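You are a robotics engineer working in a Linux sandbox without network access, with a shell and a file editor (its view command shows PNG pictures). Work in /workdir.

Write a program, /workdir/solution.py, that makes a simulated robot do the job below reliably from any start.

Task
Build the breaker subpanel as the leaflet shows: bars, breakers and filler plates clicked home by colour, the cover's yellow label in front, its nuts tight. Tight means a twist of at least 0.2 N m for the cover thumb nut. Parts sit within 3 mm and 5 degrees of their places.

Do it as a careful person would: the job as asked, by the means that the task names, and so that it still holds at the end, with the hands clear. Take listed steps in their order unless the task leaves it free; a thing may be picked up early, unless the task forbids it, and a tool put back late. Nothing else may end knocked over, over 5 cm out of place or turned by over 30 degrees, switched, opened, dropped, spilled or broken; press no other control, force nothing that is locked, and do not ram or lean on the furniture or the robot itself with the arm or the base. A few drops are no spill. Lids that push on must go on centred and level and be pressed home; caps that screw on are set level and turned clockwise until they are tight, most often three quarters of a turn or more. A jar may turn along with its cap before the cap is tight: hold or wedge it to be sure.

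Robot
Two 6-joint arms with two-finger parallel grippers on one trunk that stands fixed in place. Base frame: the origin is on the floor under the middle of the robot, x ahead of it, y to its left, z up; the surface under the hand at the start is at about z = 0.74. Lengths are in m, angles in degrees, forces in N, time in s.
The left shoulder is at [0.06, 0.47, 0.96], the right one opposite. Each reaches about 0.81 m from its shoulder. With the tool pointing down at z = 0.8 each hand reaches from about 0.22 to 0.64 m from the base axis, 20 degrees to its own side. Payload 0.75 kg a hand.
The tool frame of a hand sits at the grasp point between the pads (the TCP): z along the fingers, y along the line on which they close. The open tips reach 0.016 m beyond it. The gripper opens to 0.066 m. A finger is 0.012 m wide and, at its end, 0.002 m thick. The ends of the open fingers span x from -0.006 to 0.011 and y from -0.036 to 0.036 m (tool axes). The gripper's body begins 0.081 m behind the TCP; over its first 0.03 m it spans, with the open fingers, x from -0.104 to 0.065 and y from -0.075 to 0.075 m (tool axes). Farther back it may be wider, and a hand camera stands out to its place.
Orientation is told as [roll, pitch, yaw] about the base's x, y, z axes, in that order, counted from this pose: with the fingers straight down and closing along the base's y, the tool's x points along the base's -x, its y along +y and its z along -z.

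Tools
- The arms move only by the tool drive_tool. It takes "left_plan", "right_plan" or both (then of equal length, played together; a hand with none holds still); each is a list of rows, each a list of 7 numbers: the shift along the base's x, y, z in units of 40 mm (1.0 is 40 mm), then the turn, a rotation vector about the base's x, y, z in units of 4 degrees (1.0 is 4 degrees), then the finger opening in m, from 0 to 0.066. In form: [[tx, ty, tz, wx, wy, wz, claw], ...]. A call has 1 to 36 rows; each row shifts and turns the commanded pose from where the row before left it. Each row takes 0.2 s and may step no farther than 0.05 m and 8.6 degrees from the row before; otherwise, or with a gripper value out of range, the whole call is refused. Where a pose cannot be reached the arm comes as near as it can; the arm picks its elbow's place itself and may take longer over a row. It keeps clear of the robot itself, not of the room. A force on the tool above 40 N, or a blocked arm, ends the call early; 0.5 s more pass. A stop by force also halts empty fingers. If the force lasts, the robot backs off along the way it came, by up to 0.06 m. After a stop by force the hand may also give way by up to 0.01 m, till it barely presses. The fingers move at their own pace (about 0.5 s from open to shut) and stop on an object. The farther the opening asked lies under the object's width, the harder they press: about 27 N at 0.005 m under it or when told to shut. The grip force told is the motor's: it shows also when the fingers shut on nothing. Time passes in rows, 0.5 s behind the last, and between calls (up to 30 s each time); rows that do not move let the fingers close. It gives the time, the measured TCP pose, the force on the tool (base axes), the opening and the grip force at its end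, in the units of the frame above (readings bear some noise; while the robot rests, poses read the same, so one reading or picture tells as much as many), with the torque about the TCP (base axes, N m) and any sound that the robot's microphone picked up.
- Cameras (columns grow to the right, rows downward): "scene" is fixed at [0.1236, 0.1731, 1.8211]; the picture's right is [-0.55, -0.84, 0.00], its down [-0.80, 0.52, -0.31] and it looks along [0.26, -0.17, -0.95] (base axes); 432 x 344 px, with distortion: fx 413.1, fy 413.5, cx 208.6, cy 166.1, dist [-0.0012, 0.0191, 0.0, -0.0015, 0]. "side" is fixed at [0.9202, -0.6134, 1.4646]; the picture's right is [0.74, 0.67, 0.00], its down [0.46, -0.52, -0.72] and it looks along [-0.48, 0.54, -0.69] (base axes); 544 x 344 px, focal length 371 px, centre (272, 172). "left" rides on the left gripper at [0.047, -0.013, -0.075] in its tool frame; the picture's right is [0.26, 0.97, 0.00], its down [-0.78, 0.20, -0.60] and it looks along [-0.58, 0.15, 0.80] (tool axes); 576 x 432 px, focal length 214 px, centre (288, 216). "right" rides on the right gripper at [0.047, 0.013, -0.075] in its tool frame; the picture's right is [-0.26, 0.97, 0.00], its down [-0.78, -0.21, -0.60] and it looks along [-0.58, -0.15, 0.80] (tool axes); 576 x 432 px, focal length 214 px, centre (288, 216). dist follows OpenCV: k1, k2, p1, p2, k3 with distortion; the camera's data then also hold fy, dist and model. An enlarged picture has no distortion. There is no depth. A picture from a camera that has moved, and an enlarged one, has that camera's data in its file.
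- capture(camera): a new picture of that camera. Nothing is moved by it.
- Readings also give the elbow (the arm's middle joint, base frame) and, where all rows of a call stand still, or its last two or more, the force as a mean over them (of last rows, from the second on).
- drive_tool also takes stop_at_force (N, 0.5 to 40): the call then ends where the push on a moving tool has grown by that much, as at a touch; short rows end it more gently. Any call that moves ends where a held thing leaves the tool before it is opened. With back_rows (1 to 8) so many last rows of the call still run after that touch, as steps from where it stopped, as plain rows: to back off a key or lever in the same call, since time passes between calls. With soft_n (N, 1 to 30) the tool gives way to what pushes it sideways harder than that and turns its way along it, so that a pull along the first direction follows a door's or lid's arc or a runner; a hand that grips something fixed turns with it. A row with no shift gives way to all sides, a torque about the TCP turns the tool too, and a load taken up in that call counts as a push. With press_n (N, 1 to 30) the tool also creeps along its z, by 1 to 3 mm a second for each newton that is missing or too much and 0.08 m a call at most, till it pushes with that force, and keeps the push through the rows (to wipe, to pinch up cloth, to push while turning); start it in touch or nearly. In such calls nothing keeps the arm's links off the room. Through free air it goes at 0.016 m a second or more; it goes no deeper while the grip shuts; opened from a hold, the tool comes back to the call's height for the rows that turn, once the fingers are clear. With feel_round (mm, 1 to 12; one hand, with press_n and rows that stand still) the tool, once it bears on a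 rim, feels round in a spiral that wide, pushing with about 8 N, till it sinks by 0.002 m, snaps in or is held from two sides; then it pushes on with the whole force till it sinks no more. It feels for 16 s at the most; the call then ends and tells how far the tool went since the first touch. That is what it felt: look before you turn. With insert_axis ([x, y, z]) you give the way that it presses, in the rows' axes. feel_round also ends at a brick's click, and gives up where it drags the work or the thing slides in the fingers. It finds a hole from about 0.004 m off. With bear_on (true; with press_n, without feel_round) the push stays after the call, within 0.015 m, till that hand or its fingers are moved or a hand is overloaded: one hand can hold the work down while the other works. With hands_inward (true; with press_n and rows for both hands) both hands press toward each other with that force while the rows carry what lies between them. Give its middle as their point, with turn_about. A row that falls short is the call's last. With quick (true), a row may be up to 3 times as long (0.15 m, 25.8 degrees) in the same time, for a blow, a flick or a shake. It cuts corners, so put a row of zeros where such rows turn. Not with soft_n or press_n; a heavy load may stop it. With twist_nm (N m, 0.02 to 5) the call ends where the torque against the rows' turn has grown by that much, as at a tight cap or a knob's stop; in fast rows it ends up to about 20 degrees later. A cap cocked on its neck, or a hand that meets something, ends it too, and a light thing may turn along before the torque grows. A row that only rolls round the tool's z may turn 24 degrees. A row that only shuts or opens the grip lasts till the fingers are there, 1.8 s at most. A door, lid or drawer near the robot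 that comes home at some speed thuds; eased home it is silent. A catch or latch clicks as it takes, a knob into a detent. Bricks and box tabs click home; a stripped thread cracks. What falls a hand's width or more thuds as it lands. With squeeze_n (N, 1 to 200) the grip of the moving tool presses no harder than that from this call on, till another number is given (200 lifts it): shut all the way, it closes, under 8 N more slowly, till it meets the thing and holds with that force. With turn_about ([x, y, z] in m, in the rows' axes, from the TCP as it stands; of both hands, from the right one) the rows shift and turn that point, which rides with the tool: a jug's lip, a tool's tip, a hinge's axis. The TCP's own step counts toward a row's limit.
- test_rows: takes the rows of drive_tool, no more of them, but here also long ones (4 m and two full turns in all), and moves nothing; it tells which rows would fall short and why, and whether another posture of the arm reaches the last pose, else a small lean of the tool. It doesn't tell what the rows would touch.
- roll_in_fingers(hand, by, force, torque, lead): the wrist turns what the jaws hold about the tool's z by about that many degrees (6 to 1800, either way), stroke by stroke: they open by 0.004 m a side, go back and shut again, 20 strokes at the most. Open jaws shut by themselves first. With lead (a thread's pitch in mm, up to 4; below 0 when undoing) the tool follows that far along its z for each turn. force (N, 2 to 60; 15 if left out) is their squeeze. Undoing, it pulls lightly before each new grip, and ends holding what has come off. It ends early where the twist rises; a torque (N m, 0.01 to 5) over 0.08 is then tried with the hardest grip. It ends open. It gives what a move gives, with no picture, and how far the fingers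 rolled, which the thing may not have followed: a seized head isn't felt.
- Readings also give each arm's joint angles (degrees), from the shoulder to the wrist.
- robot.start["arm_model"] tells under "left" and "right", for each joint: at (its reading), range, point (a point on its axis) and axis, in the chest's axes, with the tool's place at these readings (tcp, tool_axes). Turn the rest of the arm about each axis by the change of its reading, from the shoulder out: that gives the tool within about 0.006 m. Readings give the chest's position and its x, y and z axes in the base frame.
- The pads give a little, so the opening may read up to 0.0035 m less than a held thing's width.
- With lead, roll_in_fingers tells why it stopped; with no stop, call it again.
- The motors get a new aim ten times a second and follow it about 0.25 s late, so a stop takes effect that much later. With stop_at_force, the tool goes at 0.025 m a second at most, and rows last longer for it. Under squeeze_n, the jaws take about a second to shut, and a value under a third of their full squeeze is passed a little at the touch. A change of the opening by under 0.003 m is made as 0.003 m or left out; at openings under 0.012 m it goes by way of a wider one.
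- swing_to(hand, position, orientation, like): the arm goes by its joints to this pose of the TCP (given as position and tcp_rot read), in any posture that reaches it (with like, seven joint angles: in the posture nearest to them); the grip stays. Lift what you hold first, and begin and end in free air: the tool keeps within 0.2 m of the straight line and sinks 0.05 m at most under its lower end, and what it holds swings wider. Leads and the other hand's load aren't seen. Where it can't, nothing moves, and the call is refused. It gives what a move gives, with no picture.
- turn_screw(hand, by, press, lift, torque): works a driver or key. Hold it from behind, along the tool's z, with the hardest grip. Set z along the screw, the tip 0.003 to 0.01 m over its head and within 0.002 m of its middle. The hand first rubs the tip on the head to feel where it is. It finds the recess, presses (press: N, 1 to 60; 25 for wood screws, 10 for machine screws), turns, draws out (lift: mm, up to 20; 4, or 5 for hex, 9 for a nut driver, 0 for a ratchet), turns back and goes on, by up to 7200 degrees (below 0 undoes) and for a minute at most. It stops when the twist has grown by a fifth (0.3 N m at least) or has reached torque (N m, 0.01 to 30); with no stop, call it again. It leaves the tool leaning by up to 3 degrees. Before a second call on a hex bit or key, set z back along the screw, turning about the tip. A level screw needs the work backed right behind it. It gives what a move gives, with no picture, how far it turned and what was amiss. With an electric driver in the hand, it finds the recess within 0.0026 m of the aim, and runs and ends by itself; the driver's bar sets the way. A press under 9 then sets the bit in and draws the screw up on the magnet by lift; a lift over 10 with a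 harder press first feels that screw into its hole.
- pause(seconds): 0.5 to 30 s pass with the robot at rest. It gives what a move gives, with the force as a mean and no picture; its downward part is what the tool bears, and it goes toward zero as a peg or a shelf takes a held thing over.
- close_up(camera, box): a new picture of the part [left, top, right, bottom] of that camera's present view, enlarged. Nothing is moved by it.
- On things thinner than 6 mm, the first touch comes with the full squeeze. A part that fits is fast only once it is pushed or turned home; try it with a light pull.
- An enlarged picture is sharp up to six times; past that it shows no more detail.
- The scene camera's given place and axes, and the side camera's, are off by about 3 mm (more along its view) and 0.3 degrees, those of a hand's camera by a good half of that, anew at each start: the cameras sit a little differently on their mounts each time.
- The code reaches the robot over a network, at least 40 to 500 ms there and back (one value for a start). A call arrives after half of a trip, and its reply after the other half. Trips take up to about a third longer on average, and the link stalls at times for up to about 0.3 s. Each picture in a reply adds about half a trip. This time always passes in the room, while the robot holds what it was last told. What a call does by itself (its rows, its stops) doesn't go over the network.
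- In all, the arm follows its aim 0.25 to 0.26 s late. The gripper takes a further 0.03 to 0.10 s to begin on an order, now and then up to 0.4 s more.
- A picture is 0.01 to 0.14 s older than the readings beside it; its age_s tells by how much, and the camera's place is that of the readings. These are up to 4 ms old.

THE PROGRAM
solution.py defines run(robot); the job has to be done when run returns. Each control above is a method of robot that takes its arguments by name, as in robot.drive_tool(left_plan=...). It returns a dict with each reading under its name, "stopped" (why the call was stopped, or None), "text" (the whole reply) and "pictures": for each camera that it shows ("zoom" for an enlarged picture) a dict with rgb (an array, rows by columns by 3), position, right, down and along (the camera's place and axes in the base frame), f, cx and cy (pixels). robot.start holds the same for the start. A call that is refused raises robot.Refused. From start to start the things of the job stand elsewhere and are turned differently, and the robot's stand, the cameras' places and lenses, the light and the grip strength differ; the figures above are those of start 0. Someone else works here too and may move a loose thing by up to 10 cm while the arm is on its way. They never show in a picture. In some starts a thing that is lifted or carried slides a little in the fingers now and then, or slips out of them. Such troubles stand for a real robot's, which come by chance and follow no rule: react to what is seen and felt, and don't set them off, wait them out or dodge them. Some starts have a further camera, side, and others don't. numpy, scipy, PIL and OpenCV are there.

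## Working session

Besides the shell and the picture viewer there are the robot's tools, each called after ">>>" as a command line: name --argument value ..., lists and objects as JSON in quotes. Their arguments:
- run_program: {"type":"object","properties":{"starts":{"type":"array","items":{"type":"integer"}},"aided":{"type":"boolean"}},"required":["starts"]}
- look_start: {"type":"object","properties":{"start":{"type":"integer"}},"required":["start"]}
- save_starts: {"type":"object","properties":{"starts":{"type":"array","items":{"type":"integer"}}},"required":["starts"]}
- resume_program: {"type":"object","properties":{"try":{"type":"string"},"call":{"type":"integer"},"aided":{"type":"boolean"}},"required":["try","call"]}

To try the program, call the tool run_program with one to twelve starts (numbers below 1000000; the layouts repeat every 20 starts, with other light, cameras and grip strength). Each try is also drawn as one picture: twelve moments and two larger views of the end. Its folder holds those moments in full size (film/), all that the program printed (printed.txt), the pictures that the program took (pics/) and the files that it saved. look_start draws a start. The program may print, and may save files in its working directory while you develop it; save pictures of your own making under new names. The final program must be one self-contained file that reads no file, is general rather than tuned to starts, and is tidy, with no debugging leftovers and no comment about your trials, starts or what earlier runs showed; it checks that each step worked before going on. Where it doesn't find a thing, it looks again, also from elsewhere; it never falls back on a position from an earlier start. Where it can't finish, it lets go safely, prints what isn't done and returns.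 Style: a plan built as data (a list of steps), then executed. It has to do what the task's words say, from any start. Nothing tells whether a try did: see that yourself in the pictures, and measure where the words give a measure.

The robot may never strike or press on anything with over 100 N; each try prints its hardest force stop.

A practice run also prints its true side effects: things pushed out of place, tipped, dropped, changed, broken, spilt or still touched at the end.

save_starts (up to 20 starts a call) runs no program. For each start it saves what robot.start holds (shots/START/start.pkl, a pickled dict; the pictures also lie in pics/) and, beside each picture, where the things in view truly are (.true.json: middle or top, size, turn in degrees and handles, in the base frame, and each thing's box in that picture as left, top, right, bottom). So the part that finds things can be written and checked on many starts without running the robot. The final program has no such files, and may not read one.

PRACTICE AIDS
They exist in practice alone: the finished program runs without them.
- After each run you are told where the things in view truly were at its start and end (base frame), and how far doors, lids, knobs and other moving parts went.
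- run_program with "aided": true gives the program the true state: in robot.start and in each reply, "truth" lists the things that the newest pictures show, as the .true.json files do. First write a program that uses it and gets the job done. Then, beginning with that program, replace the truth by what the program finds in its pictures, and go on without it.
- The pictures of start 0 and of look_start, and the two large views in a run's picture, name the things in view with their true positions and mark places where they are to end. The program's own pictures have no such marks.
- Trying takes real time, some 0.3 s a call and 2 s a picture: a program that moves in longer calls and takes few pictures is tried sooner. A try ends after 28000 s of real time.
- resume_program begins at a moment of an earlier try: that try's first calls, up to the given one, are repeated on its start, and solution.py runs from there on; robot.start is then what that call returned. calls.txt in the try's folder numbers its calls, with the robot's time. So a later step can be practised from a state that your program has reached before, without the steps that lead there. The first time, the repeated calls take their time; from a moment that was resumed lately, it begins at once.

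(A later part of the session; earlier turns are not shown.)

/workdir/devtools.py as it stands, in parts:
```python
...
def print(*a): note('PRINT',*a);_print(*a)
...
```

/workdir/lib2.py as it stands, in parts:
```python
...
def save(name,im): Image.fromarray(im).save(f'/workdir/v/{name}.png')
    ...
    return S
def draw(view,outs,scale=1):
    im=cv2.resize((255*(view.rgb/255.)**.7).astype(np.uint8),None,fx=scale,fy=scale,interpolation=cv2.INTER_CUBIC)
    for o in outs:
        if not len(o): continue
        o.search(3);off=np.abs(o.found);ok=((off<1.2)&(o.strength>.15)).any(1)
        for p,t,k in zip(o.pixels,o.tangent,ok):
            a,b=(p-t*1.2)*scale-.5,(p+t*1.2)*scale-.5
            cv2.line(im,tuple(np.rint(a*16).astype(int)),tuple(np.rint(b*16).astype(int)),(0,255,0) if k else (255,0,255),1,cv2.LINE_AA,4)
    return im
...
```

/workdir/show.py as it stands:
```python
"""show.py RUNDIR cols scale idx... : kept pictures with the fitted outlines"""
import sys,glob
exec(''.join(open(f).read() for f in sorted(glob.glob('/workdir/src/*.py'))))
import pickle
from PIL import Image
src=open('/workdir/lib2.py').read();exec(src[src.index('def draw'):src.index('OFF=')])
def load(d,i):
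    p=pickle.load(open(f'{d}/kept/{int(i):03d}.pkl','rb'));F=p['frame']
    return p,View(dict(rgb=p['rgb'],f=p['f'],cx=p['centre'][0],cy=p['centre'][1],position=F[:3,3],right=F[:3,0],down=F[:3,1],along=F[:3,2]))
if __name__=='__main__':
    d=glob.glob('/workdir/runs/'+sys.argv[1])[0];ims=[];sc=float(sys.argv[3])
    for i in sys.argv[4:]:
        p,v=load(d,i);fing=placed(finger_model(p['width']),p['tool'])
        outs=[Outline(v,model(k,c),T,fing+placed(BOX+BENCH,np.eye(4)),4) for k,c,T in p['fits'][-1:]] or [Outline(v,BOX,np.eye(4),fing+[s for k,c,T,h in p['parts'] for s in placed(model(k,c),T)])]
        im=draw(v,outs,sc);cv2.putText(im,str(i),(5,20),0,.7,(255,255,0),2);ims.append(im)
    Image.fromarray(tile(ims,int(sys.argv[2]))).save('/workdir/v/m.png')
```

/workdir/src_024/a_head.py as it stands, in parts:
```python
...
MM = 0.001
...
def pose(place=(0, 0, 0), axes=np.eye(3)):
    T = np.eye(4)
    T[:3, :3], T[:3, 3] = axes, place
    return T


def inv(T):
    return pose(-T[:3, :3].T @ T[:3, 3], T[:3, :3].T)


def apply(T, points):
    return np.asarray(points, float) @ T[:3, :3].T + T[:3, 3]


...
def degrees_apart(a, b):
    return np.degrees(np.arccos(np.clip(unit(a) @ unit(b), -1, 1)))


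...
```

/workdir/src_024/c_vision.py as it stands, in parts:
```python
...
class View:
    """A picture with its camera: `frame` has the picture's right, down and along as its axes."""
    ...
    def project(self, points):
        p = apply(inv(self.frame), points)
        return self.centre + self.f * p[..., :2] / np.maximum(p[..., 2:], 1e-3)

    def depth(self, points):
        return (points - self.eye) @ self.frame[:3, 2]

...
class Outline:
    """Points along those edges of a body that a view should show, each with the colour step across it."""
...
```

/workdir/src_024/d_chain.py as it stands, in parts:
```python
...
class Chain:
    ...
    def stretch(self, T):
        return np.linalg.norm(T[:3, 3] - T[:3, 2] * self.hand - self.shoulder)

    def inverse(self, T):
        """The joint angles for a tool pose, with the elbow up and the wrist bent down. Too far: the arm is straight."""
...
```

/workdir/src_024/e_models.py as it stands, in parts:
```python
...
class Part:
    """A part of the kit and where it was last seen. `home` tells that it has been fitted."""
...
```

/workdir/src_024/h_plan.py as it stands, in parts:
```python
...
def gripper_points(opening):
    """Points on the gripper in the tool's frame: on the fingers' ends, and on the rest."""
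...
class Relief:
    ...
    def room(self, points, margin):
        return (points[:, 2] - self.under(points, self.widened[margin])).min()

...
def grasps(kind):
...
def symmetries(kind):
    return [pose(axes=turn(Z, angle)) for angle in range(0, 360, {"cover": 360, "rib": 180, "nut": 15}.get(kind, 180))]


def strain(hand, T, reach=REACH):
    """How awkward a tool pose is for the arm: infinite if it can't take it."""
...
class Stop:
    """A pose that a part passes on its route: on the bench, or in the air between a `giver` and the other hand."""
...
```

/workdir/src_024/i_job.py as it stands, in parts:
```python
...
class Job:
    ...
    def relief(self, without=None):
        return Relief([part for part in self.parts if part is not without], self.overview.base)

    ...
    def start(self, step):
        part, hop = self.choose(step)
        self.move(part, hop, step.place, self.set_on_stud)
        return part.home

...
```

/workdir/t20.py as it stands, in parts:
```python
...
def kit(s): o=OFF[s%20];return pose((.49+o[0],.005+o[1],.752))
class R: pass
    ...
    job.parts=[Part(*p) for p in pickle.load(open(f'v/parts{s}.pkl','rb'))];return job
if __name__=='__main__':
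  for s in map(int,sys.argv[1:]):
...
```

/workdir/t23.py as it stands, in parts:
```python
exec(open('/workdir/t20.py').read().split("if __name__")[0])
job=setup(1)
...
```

```bash
cd /workdir && cat > lg.sh <<'E'
#!/bin/bash
# lg.sh RUN pattern before after [nth]
f=$(ls -d runs/$1)/log.txt
grep -v "look share\|short\|^press [0-9]* .*\]  *$" $f | sed 's/the commanded pose.*//; s/array//g; s/heard.stopped//; s/  */ /g' > /tmp/lg.txt
n=$(grep -n "$2" /tmp/lg.txt | sed -n "${5:-1}p" | cut -d: -f1)
sed -n "$((n>$3?n-$3:1)),$((n+$4))p" /tmp/lg.txt | cut -c1-${W:-190}
E
chmod +x lg.sh; ./lg.sh '024*101' "not stayed" 14 4; echo; ./lg.sh '024*102' "not click" 34 42
```

```text
HOP silver nut U cost 18 right w 25.6 lean 45 45 [-172.9 -217.8 -0.0] [ 89.0 -134.0 55.0] t 1251.2
 [pic 87 t 1521]
sight silver nut share 0.89 n 31 like 0.68 [ 1.5 0.1 -1.3] [-0.1 -0.0 -0.0]
 TRUE cover thumb nut [-173.0 -218.0 7.0] yaw -90.0 tilt 0 foot 0
land [0.7 0.5 0.2]
gripped 24.8 expected 25.6
 [pic 88 t 1533]
in hand share 0.65 n 22 [-0.0 0.4 -1.0] [-0.4 -0.0 0.1] at [ 88.6 -135.2 87.6] [-0.3 -0.2 29.9] w 24.8
 TRUE cover thumb nut [ 88.0 -135.0 95.0] yaw 150.0 tilt 0 foot 88
land [-0.7 0.5 0.7]
lowered [ 3.0 2.8 10.7] [ 0.7 -1.2 0.1]
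 [pic 89 t 1542]
sight silver nut share 0.26 n 8 like 0.38 [0.2 0.7 0.6] [-0.1 0.4 -0.0]
 TRUE cover thumb nut [ 89.0 -133.0 71.0] yaw 157.0 tilt 20 foot 58
PRINT silver nut: it has not stayed on its stud; looking again
follow 0.73 [-2.2 0.0 0.0] [-0.0 0.0 -0.1]
[stock 2 t 1511]
stock: searched [('nut', 'silver')] 1 have 19 []


press 18 [-0.1 0.4 -1.2] [-0.8 0.4 0.3] F [ 9.1 -10.8 19.3] snap 
 [pic 26 t 342]
sight green breaker share 0.62 n 60 like 0.85 [-0.6 -0.1 0.0] [ 0.1 0.3 -0.1]
 TRUE thirty amp breaker [ 43.0 -26.0 47.0] yaw 91.0 tilt 0 foot 12
RESULT green breaker [-0.3 -0.7 -0.2] [-0.4 0.3 0.0]

HOP blue breaker U cost 31 left w 12 lean 50 50 [-42.4 185.0 0.0] [ 43.0 -52.4 12.0] t 341.5
 [pic 27 t 352]
sight blue breaker share 0.62 n 82 like 0.87 [ 0.3 -0.4 0.1] [0.0 0.0 0.0]
 TRUE fifteen amp breaker [-42.0 185.0 34.0] yaw -90.0 tilt 0 foot 0
land [-1.0 -0.7 -0.7]
gripped 12.2 expected 12
 [pic 28 t 364]
in hand share 0.63 n 39 [ 8.1 -0.8 -1.3] [ 1.0 -7.6 0.3] at [ 50.4 -58.1 37.2] [ 11.8 1.7 -179.1] w 12.2
 TRUE fifteen amp breaker [ 42.0 -59.0 74.0] yaw -90.0 tilt 1 foot 39
land [-1.1 -0.1 0.3]
lowered [ 0.3 -0.3 3.0] [ 0.1 -0.5 -0.1]
 [pic 29 t 385]
in hand share 0.61 n 36 [-2.4 0.3 -0.9] [0.7 2.8 0.6] at [ 39.4 -56.7 37.2] [ -4.9 1.0 -179.5] w 12.2
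 TRUE fifteen amp breaker [ 38.0 -57.0 76.0] yaw -90.0 tilt 10 foot 35
land [-1.5 -0.6 -4.4]
land [-1.5 -0.4 -2.1]
land [-0.7 -0.4 3.4]
land [1.6 0.1 3.5]
lowered [ 1.1 -0.7 2.8] [-0.1 -0.4 -0.2]
 None stopped in row 2 (left hand): the force on the tool passed its limit at 40 N (the readings are from after the stop); 
press 30 [ 0.3 -0.5 -1.9] [ 0.3 0.2 -0.2] F [-1.3 1.6 1.7] stopped in row 2 (left hand): the force on the tool passed its limit at 40 N (the readings are from after the stop); 
 [pic 30 t 418]
in hand share 0.83 n 36 [-1.6 -6.1 0.8] [-5.4 1.0 1.1] at [-173.9 111.8 23.7] [ -5.1 -4.1 -88.7] w 12.2
 TRUE fifteen amp breaker [-174.0 116.0 58.0] yaw 1.0 tilt 5 foot 20
set [3.1 0.2 0.3]
 [pic 31 t 424]
sight blue breaker share 0.83 n 52 like 0.85 [ 4.0 0.7 -0.0] [-0.1 0.0 -0.2]
 TRUE fifteen amp breaker [-171.0 122.0 34.0] yaw 0.0 tilt 0 foot 0
PRINT blue breaker: it does not click home; looking again
follow 0.86 [-0.7 0.4 0.0] [-0.0 0.0 0.0]
[stock 1 t 433]
stock: searched [('breaker', 'green')] 1 have 20 [('green breaker', False, ([ 52.0, 232.3, 12.3]))]

HOP blue breaker U cost 29 left w 13.4 lean 50 50 [-170.6 121.1 -0.0] [ 43.0 -52.4 12.0] t 432.8
 [pic 32 t 453]
sight blue breaker share 0.86 n 131 like 0.90 [-0.1 0.8 -0.8] [-0.2 0.1 -0.1]
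 TRUE fifteen amp breaker [-171.0 122.0 34.0] yaw 0.0 tilt 0 foot 0
land [0.3 0.7 1.3]
gripped 13.5 expected 13.4
 [pic 33 t 465]
in hand share 0.68 n 127 [ 1.8 -2.0 0.0] [-0.3 -0.7 -0.2] at [ 44.0 -55.7 34.3] [ 0.4 -0.5 0.1] w 13.5
 TRUE fifteen amp breaker [ 42.0 -56.0 69.0] yaw -90.0 tilt 0 foot 35
land [ 0.8 -0.8 1.6]
lowered [ 1.3 -0.5 0.5] [-0.3 -0.2 0.1]
 snap None []
press 15 [ 0.9 -0.4 -1.0] [-1.0 0.4 0.8] F [ 5.2 -7.6 17.0] snap 
 [pic 34 t 477]
sight blue breaker share 0.66 n 98 like 0.89 [-0.8 1.8 0.1] [ 1.2 -0.7 -1.9]
 TRUE fifteen amp breaker [ 43.0 -52.0 46.0] yaw -91.0 tilt 0 foot 12
RESULT blue breaker [ 1.0 -0.3 -0.4] [-0.1 -0.5 -1.0]

HOP blue breaker U cost 10 left w 12 lean 10 10 [ 70.4 364.9 0.0] [-43.0 78.7 12.0] t 476.8
 [pic 35 t 485]
sight blue breaker share 0.85 n 137 like 0.88 [-0.6 0.9 -1.3] [-0.0 0.0 -0.3]
 TRUE fifteen amp breaker [ 70.0 365.0 34.0] yaw -90.0 tilt 0 foot 0
land [0.5 0.9 1.8]
land [-0.4 -0.4 0.5]
gripped 12.2 expected 12
 [pic 36 t 497]
in hand share 0.69 n 90 [ 1.7 -0.7 0.3] [ 0.2 -0.9 -0.2] at [-40.4 73.6 40.9] [ 0.1 -1.0 0.1] w 12.2
 TRUE fifteen amp breaker [-42.0 73.0 76.0] yaw -90.0 tilt 1 foot 41
land [ 0.2 -0.3 0.1]
lowered [1.0 0.4 0.3] [-0.2 -0.3 0.2]
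 snap None []
press 15 [ 0.3 0.1 -0.7] [-0.2 0.1 0.3] F [ 1.2 -0.3 17.8] snap 
 [pic 37 t 509]
sight blue breaker share 0.67 n 97 like 0.91 [-0.7 -0.1 0.0] [ 0.3 -0.4 0.2]
 TRUE fifteen amp breaker [-43.0 79.0 47.0] yaw -89.0 tilt 0 foot 12
RESULT blue breaker [ 0.6 0.2 -0.3] [-0.1 -0.6 0.7]

HOP red breaker U cost 10 left w 12 lean 10 10 [-41.6 364.8 0.0] [-43.0 52.4 12.0] t 509.1
```

```bash
cd /workdir && ./lg.sh '024*102' "slipped" 8 22; echo; ./lg.sh '024*117' "slipped" 8 6; ./lg.sh '024*117' "no hand" 3 4; python3 show.py '024*102' 2 1.3 28 29; cp v/m.png v/m1.png; python3 show.py '024*101' 2 1.3 88 89
```

```text
HOP blue breaker U cost 11 left w 12 lean 20 20 [-41.6 304.8 0.0] [-43.0 26.2 12.0] t 544.6
 [pic 41 t 551]
sight blue breaker share 0.86 n 143 like 0.85 [ 0.3 0.0 -0.6] [-0.1 -0.1 -0.3]
 TRUE fifteen amp breaker [-42.0 305.0 34.0] yaw -90.0 tilt 0 foot 0
land [0.9 0.6 0.3]
gripped 12.2 expected 12
 None stopped in row 4 (left hand): the held thing left the tool; 
slip at [-42.2 305.8 70.4]
PRINT blue breaker: it has slipped out; looking again
follow 0.86 [ 0.1 -0.1 0.0] [-0.0 -0.0 -0.0]
[stock 2 t 561]
stock: searched [('breaker', 'red'), ('breaker', 'blue')] 2 have 19 [('red breaker', False, ([ 71.8, 201.5, 12.3]))]

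HOP blue breaker U cost 12 left w 12 lean 10 10 [ 70.3 184.8 0.0] [-43.0 26.2 12.0] t 560.9
 [pic 42 t 578]
sight blue breaker share 0.76 n 97 like 0.87 [ 0.0 -0.3 -1.0] [-0.1 0.1 -0.1]
 TRUE fifteen amp breaker [ 70.0 185.0 34.0] yaw -90.0 tilt 0 foot 0
land [ 0.4 -0.3 3.4]
land [ 0.7 -0.0 0.5]
gripped 12.2 expected 12
 [pic 43 t 590]
in hand share 0.74 n 85 [ 1.1 -1.5 -3.1] [-0.2 -0.8 -0.1] at [-41.3 21.0 37.5] [ 0.1 -0.7 0.0] w 12.2
 TRUE fifteen amp breaker [-43.0 21.0 71.0] yaw -90.0 tilt 0 foot 37
land [-1.2 0.7 -4.6]
land [ 1.1 -1.5 2.3]
land [-2.3 1.3 -0.8]
lowered [ 1.6 -0.8 1.6] [-0.1 -0.5 -0.1]
 snap None []
press 12 [-1.0 0.7 -1.3] [ 0.1 0.2 -0.1] F [ 0.7 -1.1 16.2] snap 
 [pic 44 t 607]
sight blue breaker share 0.74 n 90 like 0.90 [-0.1 0.4 -0.2] [0.4 0.0 0.2]

HOP blue breaker U cost 21 left w 12 lean 0 0 [-42.1 184.9 0.0] [-145.0 120.0 0.0] t 416.3
 [pic 30 t 480]
sight blue breaker share 0.76 n 104 like 0.90 [ 0.6 0.2 -0.4] [0.0 0.1 0.2]
 TRUE fifteen amp breaker [-42.0 185.0 34.0] yaw -90.0 tilt 0 foot 0
land [-0.7 -0.4 -0.3]
gripped 12.1 expected 12
 None stopped in row 5 (left hand): the held thing left the tool; 
slip at [-41.2 183.9 75.4]
PRINT blue breaker: it has slipped out; looking again
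follow 0.80 [-0.2 0.1 -0.0] [-0.0 0.0 0.1]
[stock 1 t 493]
stock: searched [('breaker', 'blue')] 1 have 20 [('blue breaker', True, ([-40.5, 186.6, 34.1]))]

HOP blue breaker U cost 21 left w 12 lean 10 10 [-40.5 186.6 0.0] [-145.0 80.0 0.0] t 492.9
 [pic 31 t 519]
sight green breaker share 0.82 n 31 like 0.81 [0.4 0.4 0.6] [ 0.4 -0.5 0.1]
 TRUE thirty amp breaker [-43.0 0.0 47.0] yaw 90.0 tilt 0 foot 12
RESULT green breaker [-0.1 -0.3 -0.9] [-0.1 0.4 0.3]
PRINT red breaker: no hand gets to it; looking again
follow 0.80 [ 0.0 -0.1 0.0] [-0.0 0.0 0.0]
[stock 2 t 753]
stock: searched [] 0 have 20 []
PRINT red breaker: no hand gets to it; looking again
```

View /workdir/v/m1.png

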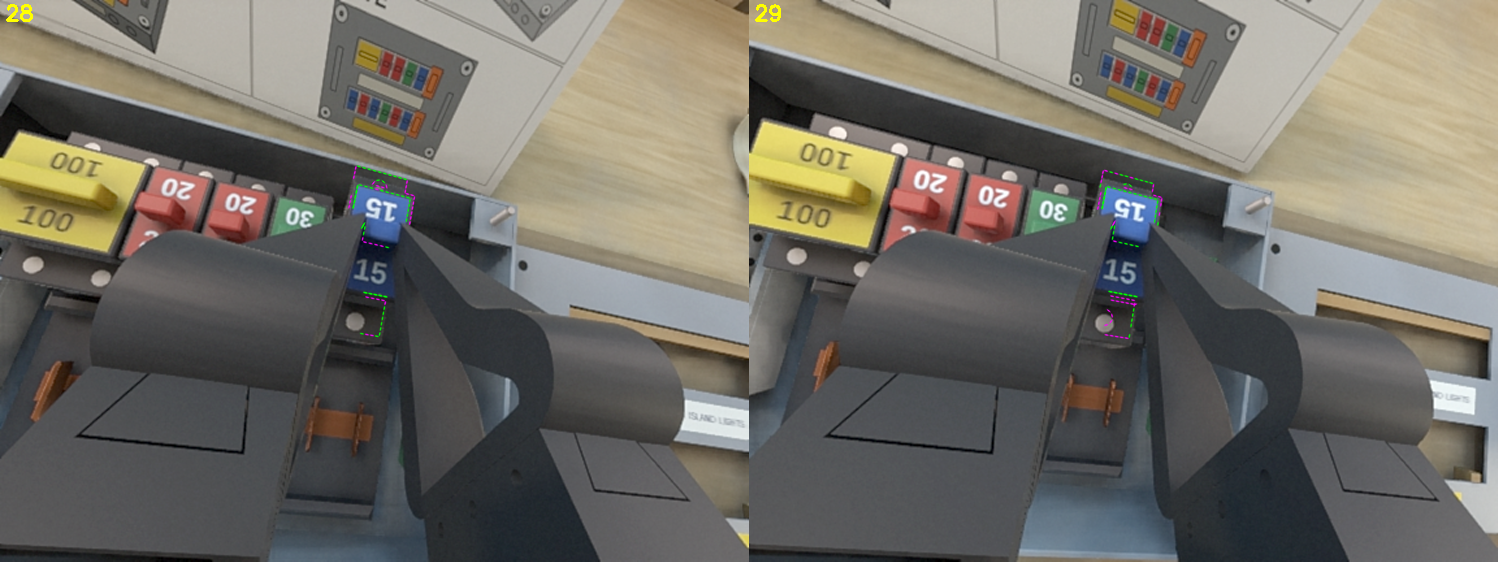

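View /workdir/v/m.png

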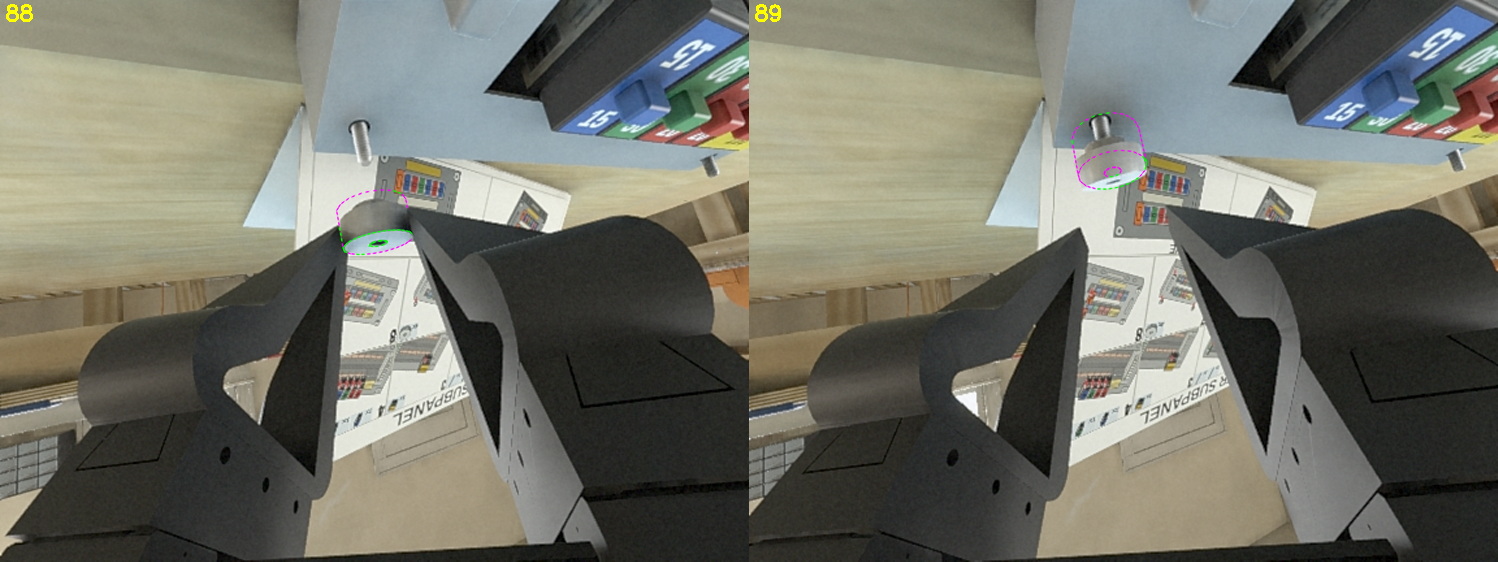

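```bash
cd /workdir && cat > lib5.py <<'E'
import sys,glob,pickle,time
exec(open('/workdir/t20.py').read().split("if __name__")[0])
from PIL import Image
_s=open('/workdir/lib2.py').read();exec(_s[_s.index('def draw'):_s.index('OFF=')])
def mkview(p):
    F=p['frame'];return View(dict(rgb=p['rgb'],f=p['f'],cx=p['centre'][0],cy=p['centre'][1],position=F[:3,3],right=F[:3,0],down=F[:3,1],along=F[:3,2]))
def mkparts(ps):
    out=[]
    for k,c,T,h in ps: p=Part(k,c,T);p.home=h;out.append(p)
    return out
def stock(run,i):
    d=glob.glob('/workdir/runs/'+run)[0];s=int(d.split('start')[-1]);S=pickle.load(open(f'{d}/stock/{i:02d}.pkl','rb'))
    r=R();r.start=pickle.load(open(f'/workdir/shots/{s%20}/start.pkl','rb'));job=Job(r);job.overview.base=inv(kit(s))
    for h in job.hands: h.base=job.overview.base
    job.parts=mkparts(S['parts']);S['views']=[mkview(v) for v in S['views']];S['known']=mkparts(S['known']);S['refuted']=mkparts(S['refuted']);S['kit']=kit(s)
    return job,S
def hstack(ims):
    h=max(i.shape[0] for i in ims);return np.hstack([np.pad(i,((0,h-i.shape[0]),(0,4),(0,0))) for i in ims])
def crop(views,point,parts=(),half=.11,size=520,scen=()):
    v=min(views,key=lambda v:np.linalg.norm(v.project(point)-v.size/2));c=v.project(point);r=half*v.f/v.depth(point);k=size/(2*r)
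    M=np.array([[k,0,-(c[0]-r)*k],[0,k,-(c[1]-r)*k]]);im=cv2.warpAffine(v.rgb,M,(size,size),flags=cv2.INTER_CUBIC)
    for p in parts:
        o=Outline(v,p.solids,p.T,list(scen),1.5)
        for q in (o.pixels-.5)*k+M[:,2]: cv2.circle(im,(int(q[0]),int(q[1])),1,(255,0,255),-1)
    return im
E
cat > t28.py <<'E'
exec(open('lib5.py').read())
job,S=stock('024*117',2)
p=[p for p in job.parts if p.colour=='red' and not p.home][0];print(p.T,p.middle/MM,[(str(q),q.middle/MM) for q in job.parts if not q.home and q.kind in('breaker','main')])
rel=job.relief(p);st=Stop(p,p.T,rel)
for h in job.hands:
  for g in grasps('breaker'):
    for Sy in symmetries('breaker'):
        T=p.T@Sy@g.T
        if T[2,2]<-.3 and h.stretch(T)<.6 and g.width>40:
            e,r=[apply(T,q) for q in gripper_points(g.opening)]
            print(h.side,g.width,'lean %.0f'%degrees_apart(T[:3,2],-Z),'s %.3f'%h.stretch(T),'strain %.1f'%strain(h,T),'room %.1f %.1f'%(rel.room(e,0)/MM,rel.room(r,1)/MM),np.degrees(h.inverse(T)))
a=crop(S['views'],p.middle)
job,S=stock('024*102',2)
b=crop(S['views'],np.array([-.04,.26,.03]))
print([(t['name'],t['centre'],t['tilt'],t['yaw']) for t in S['truth'] if t['tilt']>3]);print(S['side'] is None)
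Image.fromarray(hstack([a,b])).save('v/m.png')
E
python3 t28.py; for d in runs/024*; do python3 -c "
import pickle,glob,sys
print(sys.argv[1][-3:],'side' if glob.glob(sys.argv[1]+'/pics/*side*') else '-',end=' ')" $d; done
```

```text
[[ 1.0  0.0  0.3 -0.1]
 [ 0.3 -0.0 -1.0  0.4]
 [-0.0  1.0 -0.0  0.0]
 [ 0.0  0.0  0.0  1.0]] [-44.4 358.1  12.3] [('blue breaker', array([-41.4, 305.1,  34.1])), ('red breaker', array([-44.4, 358.1,  12.3]))]
left 43.4 lean 20 s 0.477 strain 1.5 room -33.9 -16.7 [ -30.3   40.7   87.4   14.5   67.6 -144.9]
left 43.4 lean 30 s 0.502 strain 2.2 room -40.3 -21.8 [ -32.9   46.4   79.2   19.1   78.8 -147.9]
left 43.4 lean 40 s 0.527 strain 3.1 room -43.0 -27.7 [ -35.0   53.0   70.4   23.2   90.1 -149.2]
left 43.4 lean 45 s 0.539 strain 3.6 room -44.2 -30.8 [ -35.9   56.5   65.7   25.3   95.8 -149.3]
left 43.4 lean 50 s 0.550 strain 4.1 room -45.5 -34.1 [ -36.7   60.3   60.8   27.4  101.4 -149.0]
left 43.4 lean 60 s 0.571 strain inf room -48.0 -40.8 [ -38.0   68.3   50.1   32.4  112.8 -147.0]
left 43.4 lean 60 s 0.574 strain inf room -48.2 -53.5 [-38.2  69.7  48.2  32.4 113.2  33.1]
left 43.4 lean 50 s 0.554 strain 3.1 room -45.7 -34.7 [-37.0  61.5  59.2  27.3 101.9  31.0]
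left 43.4 lean 45 s 0.542 strain 2.5 room -44.4 -31.4 [-36.2  57.7  64.2  25.1  96.2  30.6]
left 43.4 lean 40 s 0.531 strain 2.0 room -43.1 -28.2 [-35.3  54.1  68.9  23.0  90.6  30.7]
left 43.4 lean 30 s 0.506 strain 1.2 room -40.4 -22.2 [-33.3  47.5  77.8  18.9  79.3  31.9]
left 43.4 lean 20 s 0.481 strain 0.6 room -34.1 -17.0 [-30.8  41.6  86.1  14.3  68.1  34.9]
left 57.6 lean 0 s 0.401 strain 1.0 room -37.2 -17.5 [-23.0  28.4 108.3   0.0  43.3 139.8]
left 57.6 lean 25 s 0.472 strain 1.9 room -29.1 -17.3 [-16.0  40.6  88.8 -14.0  72.5 153.6]
left 57.6 lean 0 s 0.406 strain 0.1 room -37.2 -17.5 [-22.5  29.0 107.1   0.0  43.9 -39.6]
left 57.6 lean 25 s 0.342 strain 1.5 room -41.1 -13.9 [-32.0  24.1 122.6  50.1  24.6 -93.8]
left 57.6 lean 0 s 0.421 strain 1.0 room -17.0 -12.4 [-20.7  31.0 103.1   0.0  45.9 142.1]
left 57.6 lean 25 s 0.494 strain 1.9 room 8.4 -3.3 [-14.4  44.0  81.9 -13.2  76.2 154.1]
left 57.6 lean 0 s 0.426 strain 0.1 room -17.0 -12.4 [-20.2  31.7 101.8   0.0  46.5 -37.4]
left 57.6 lean 25 s 0.359 strain 1.4 room -28.9 -27.4 [-28.9  26.0 118.5  46.7  24.7 -87.2]
[('twenty amp breaker', [0.498, 0.293, 0.788], 10, -92.0), ('fifteen amp breaker', [0.496, 0.33, 0.785], 41, -90.0), ('thirty amp breaker', [0.592, 0.288, 0.764], 90, -1.0)]
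False
101 side 102 side 104 side 105 side 107 side 108 side 110 side 112 side 113 side 115 side 117 side 119 side 
```

View /workdir/v/m.png

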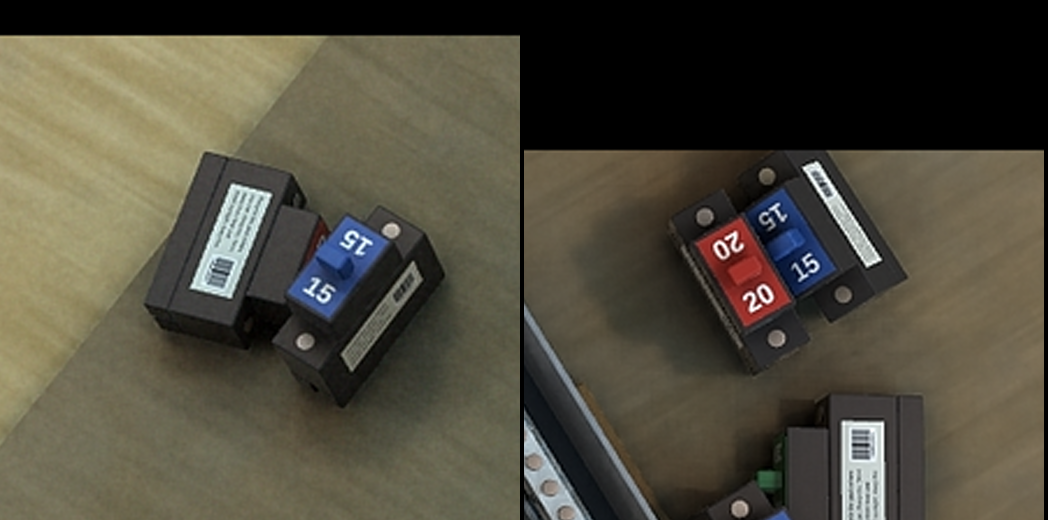

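```bash
cd /workdir; ls; wc -l src/*.py
```

```text
__pycache__
ba.py
ba1.pkl
ba2.pkl
build.py
cal15.pkl
cal16.pkl
cal19.pkl
cal3.pkl
dev1.py
dev2.py
dev3.py
devtools.py
dv.py
lg.sh
lib0.py
lib1.py
lib2.py
lib3.py
lib5.py
mont.py
o1.txt
o15.txt
o16.txt
o19.txt
o2.txt
o3.txt
pics
pm.py
pm2.py
runs
shots
show.py
solution.py
src
src_022
src_023
src_024
start0
survey.py
t1.py
t10.py
t11.py
t12.py
t13.py
t14.py
t15.py
t16.py
t17.py
t17.sh
t18.py
t19.py
t2.py
t20.py
t21.py
t22.py
t23.py
t24.py
t25.py
t26.py
t27.py
t28.py
t3.py
t4.py
t5.py
t6.py
t7.py
t8.py
t9.py
v
   79 src/a_head.py
   79 src/b_solids.py
  205 src/c_vision.py
   65 src/d_chain.py
  154 src/e_models.py
  208 src/f_survey.py
  277 src/g_hand.py
  239 src/h_plan.py
  539 src/i_job.py
 1845 total
```

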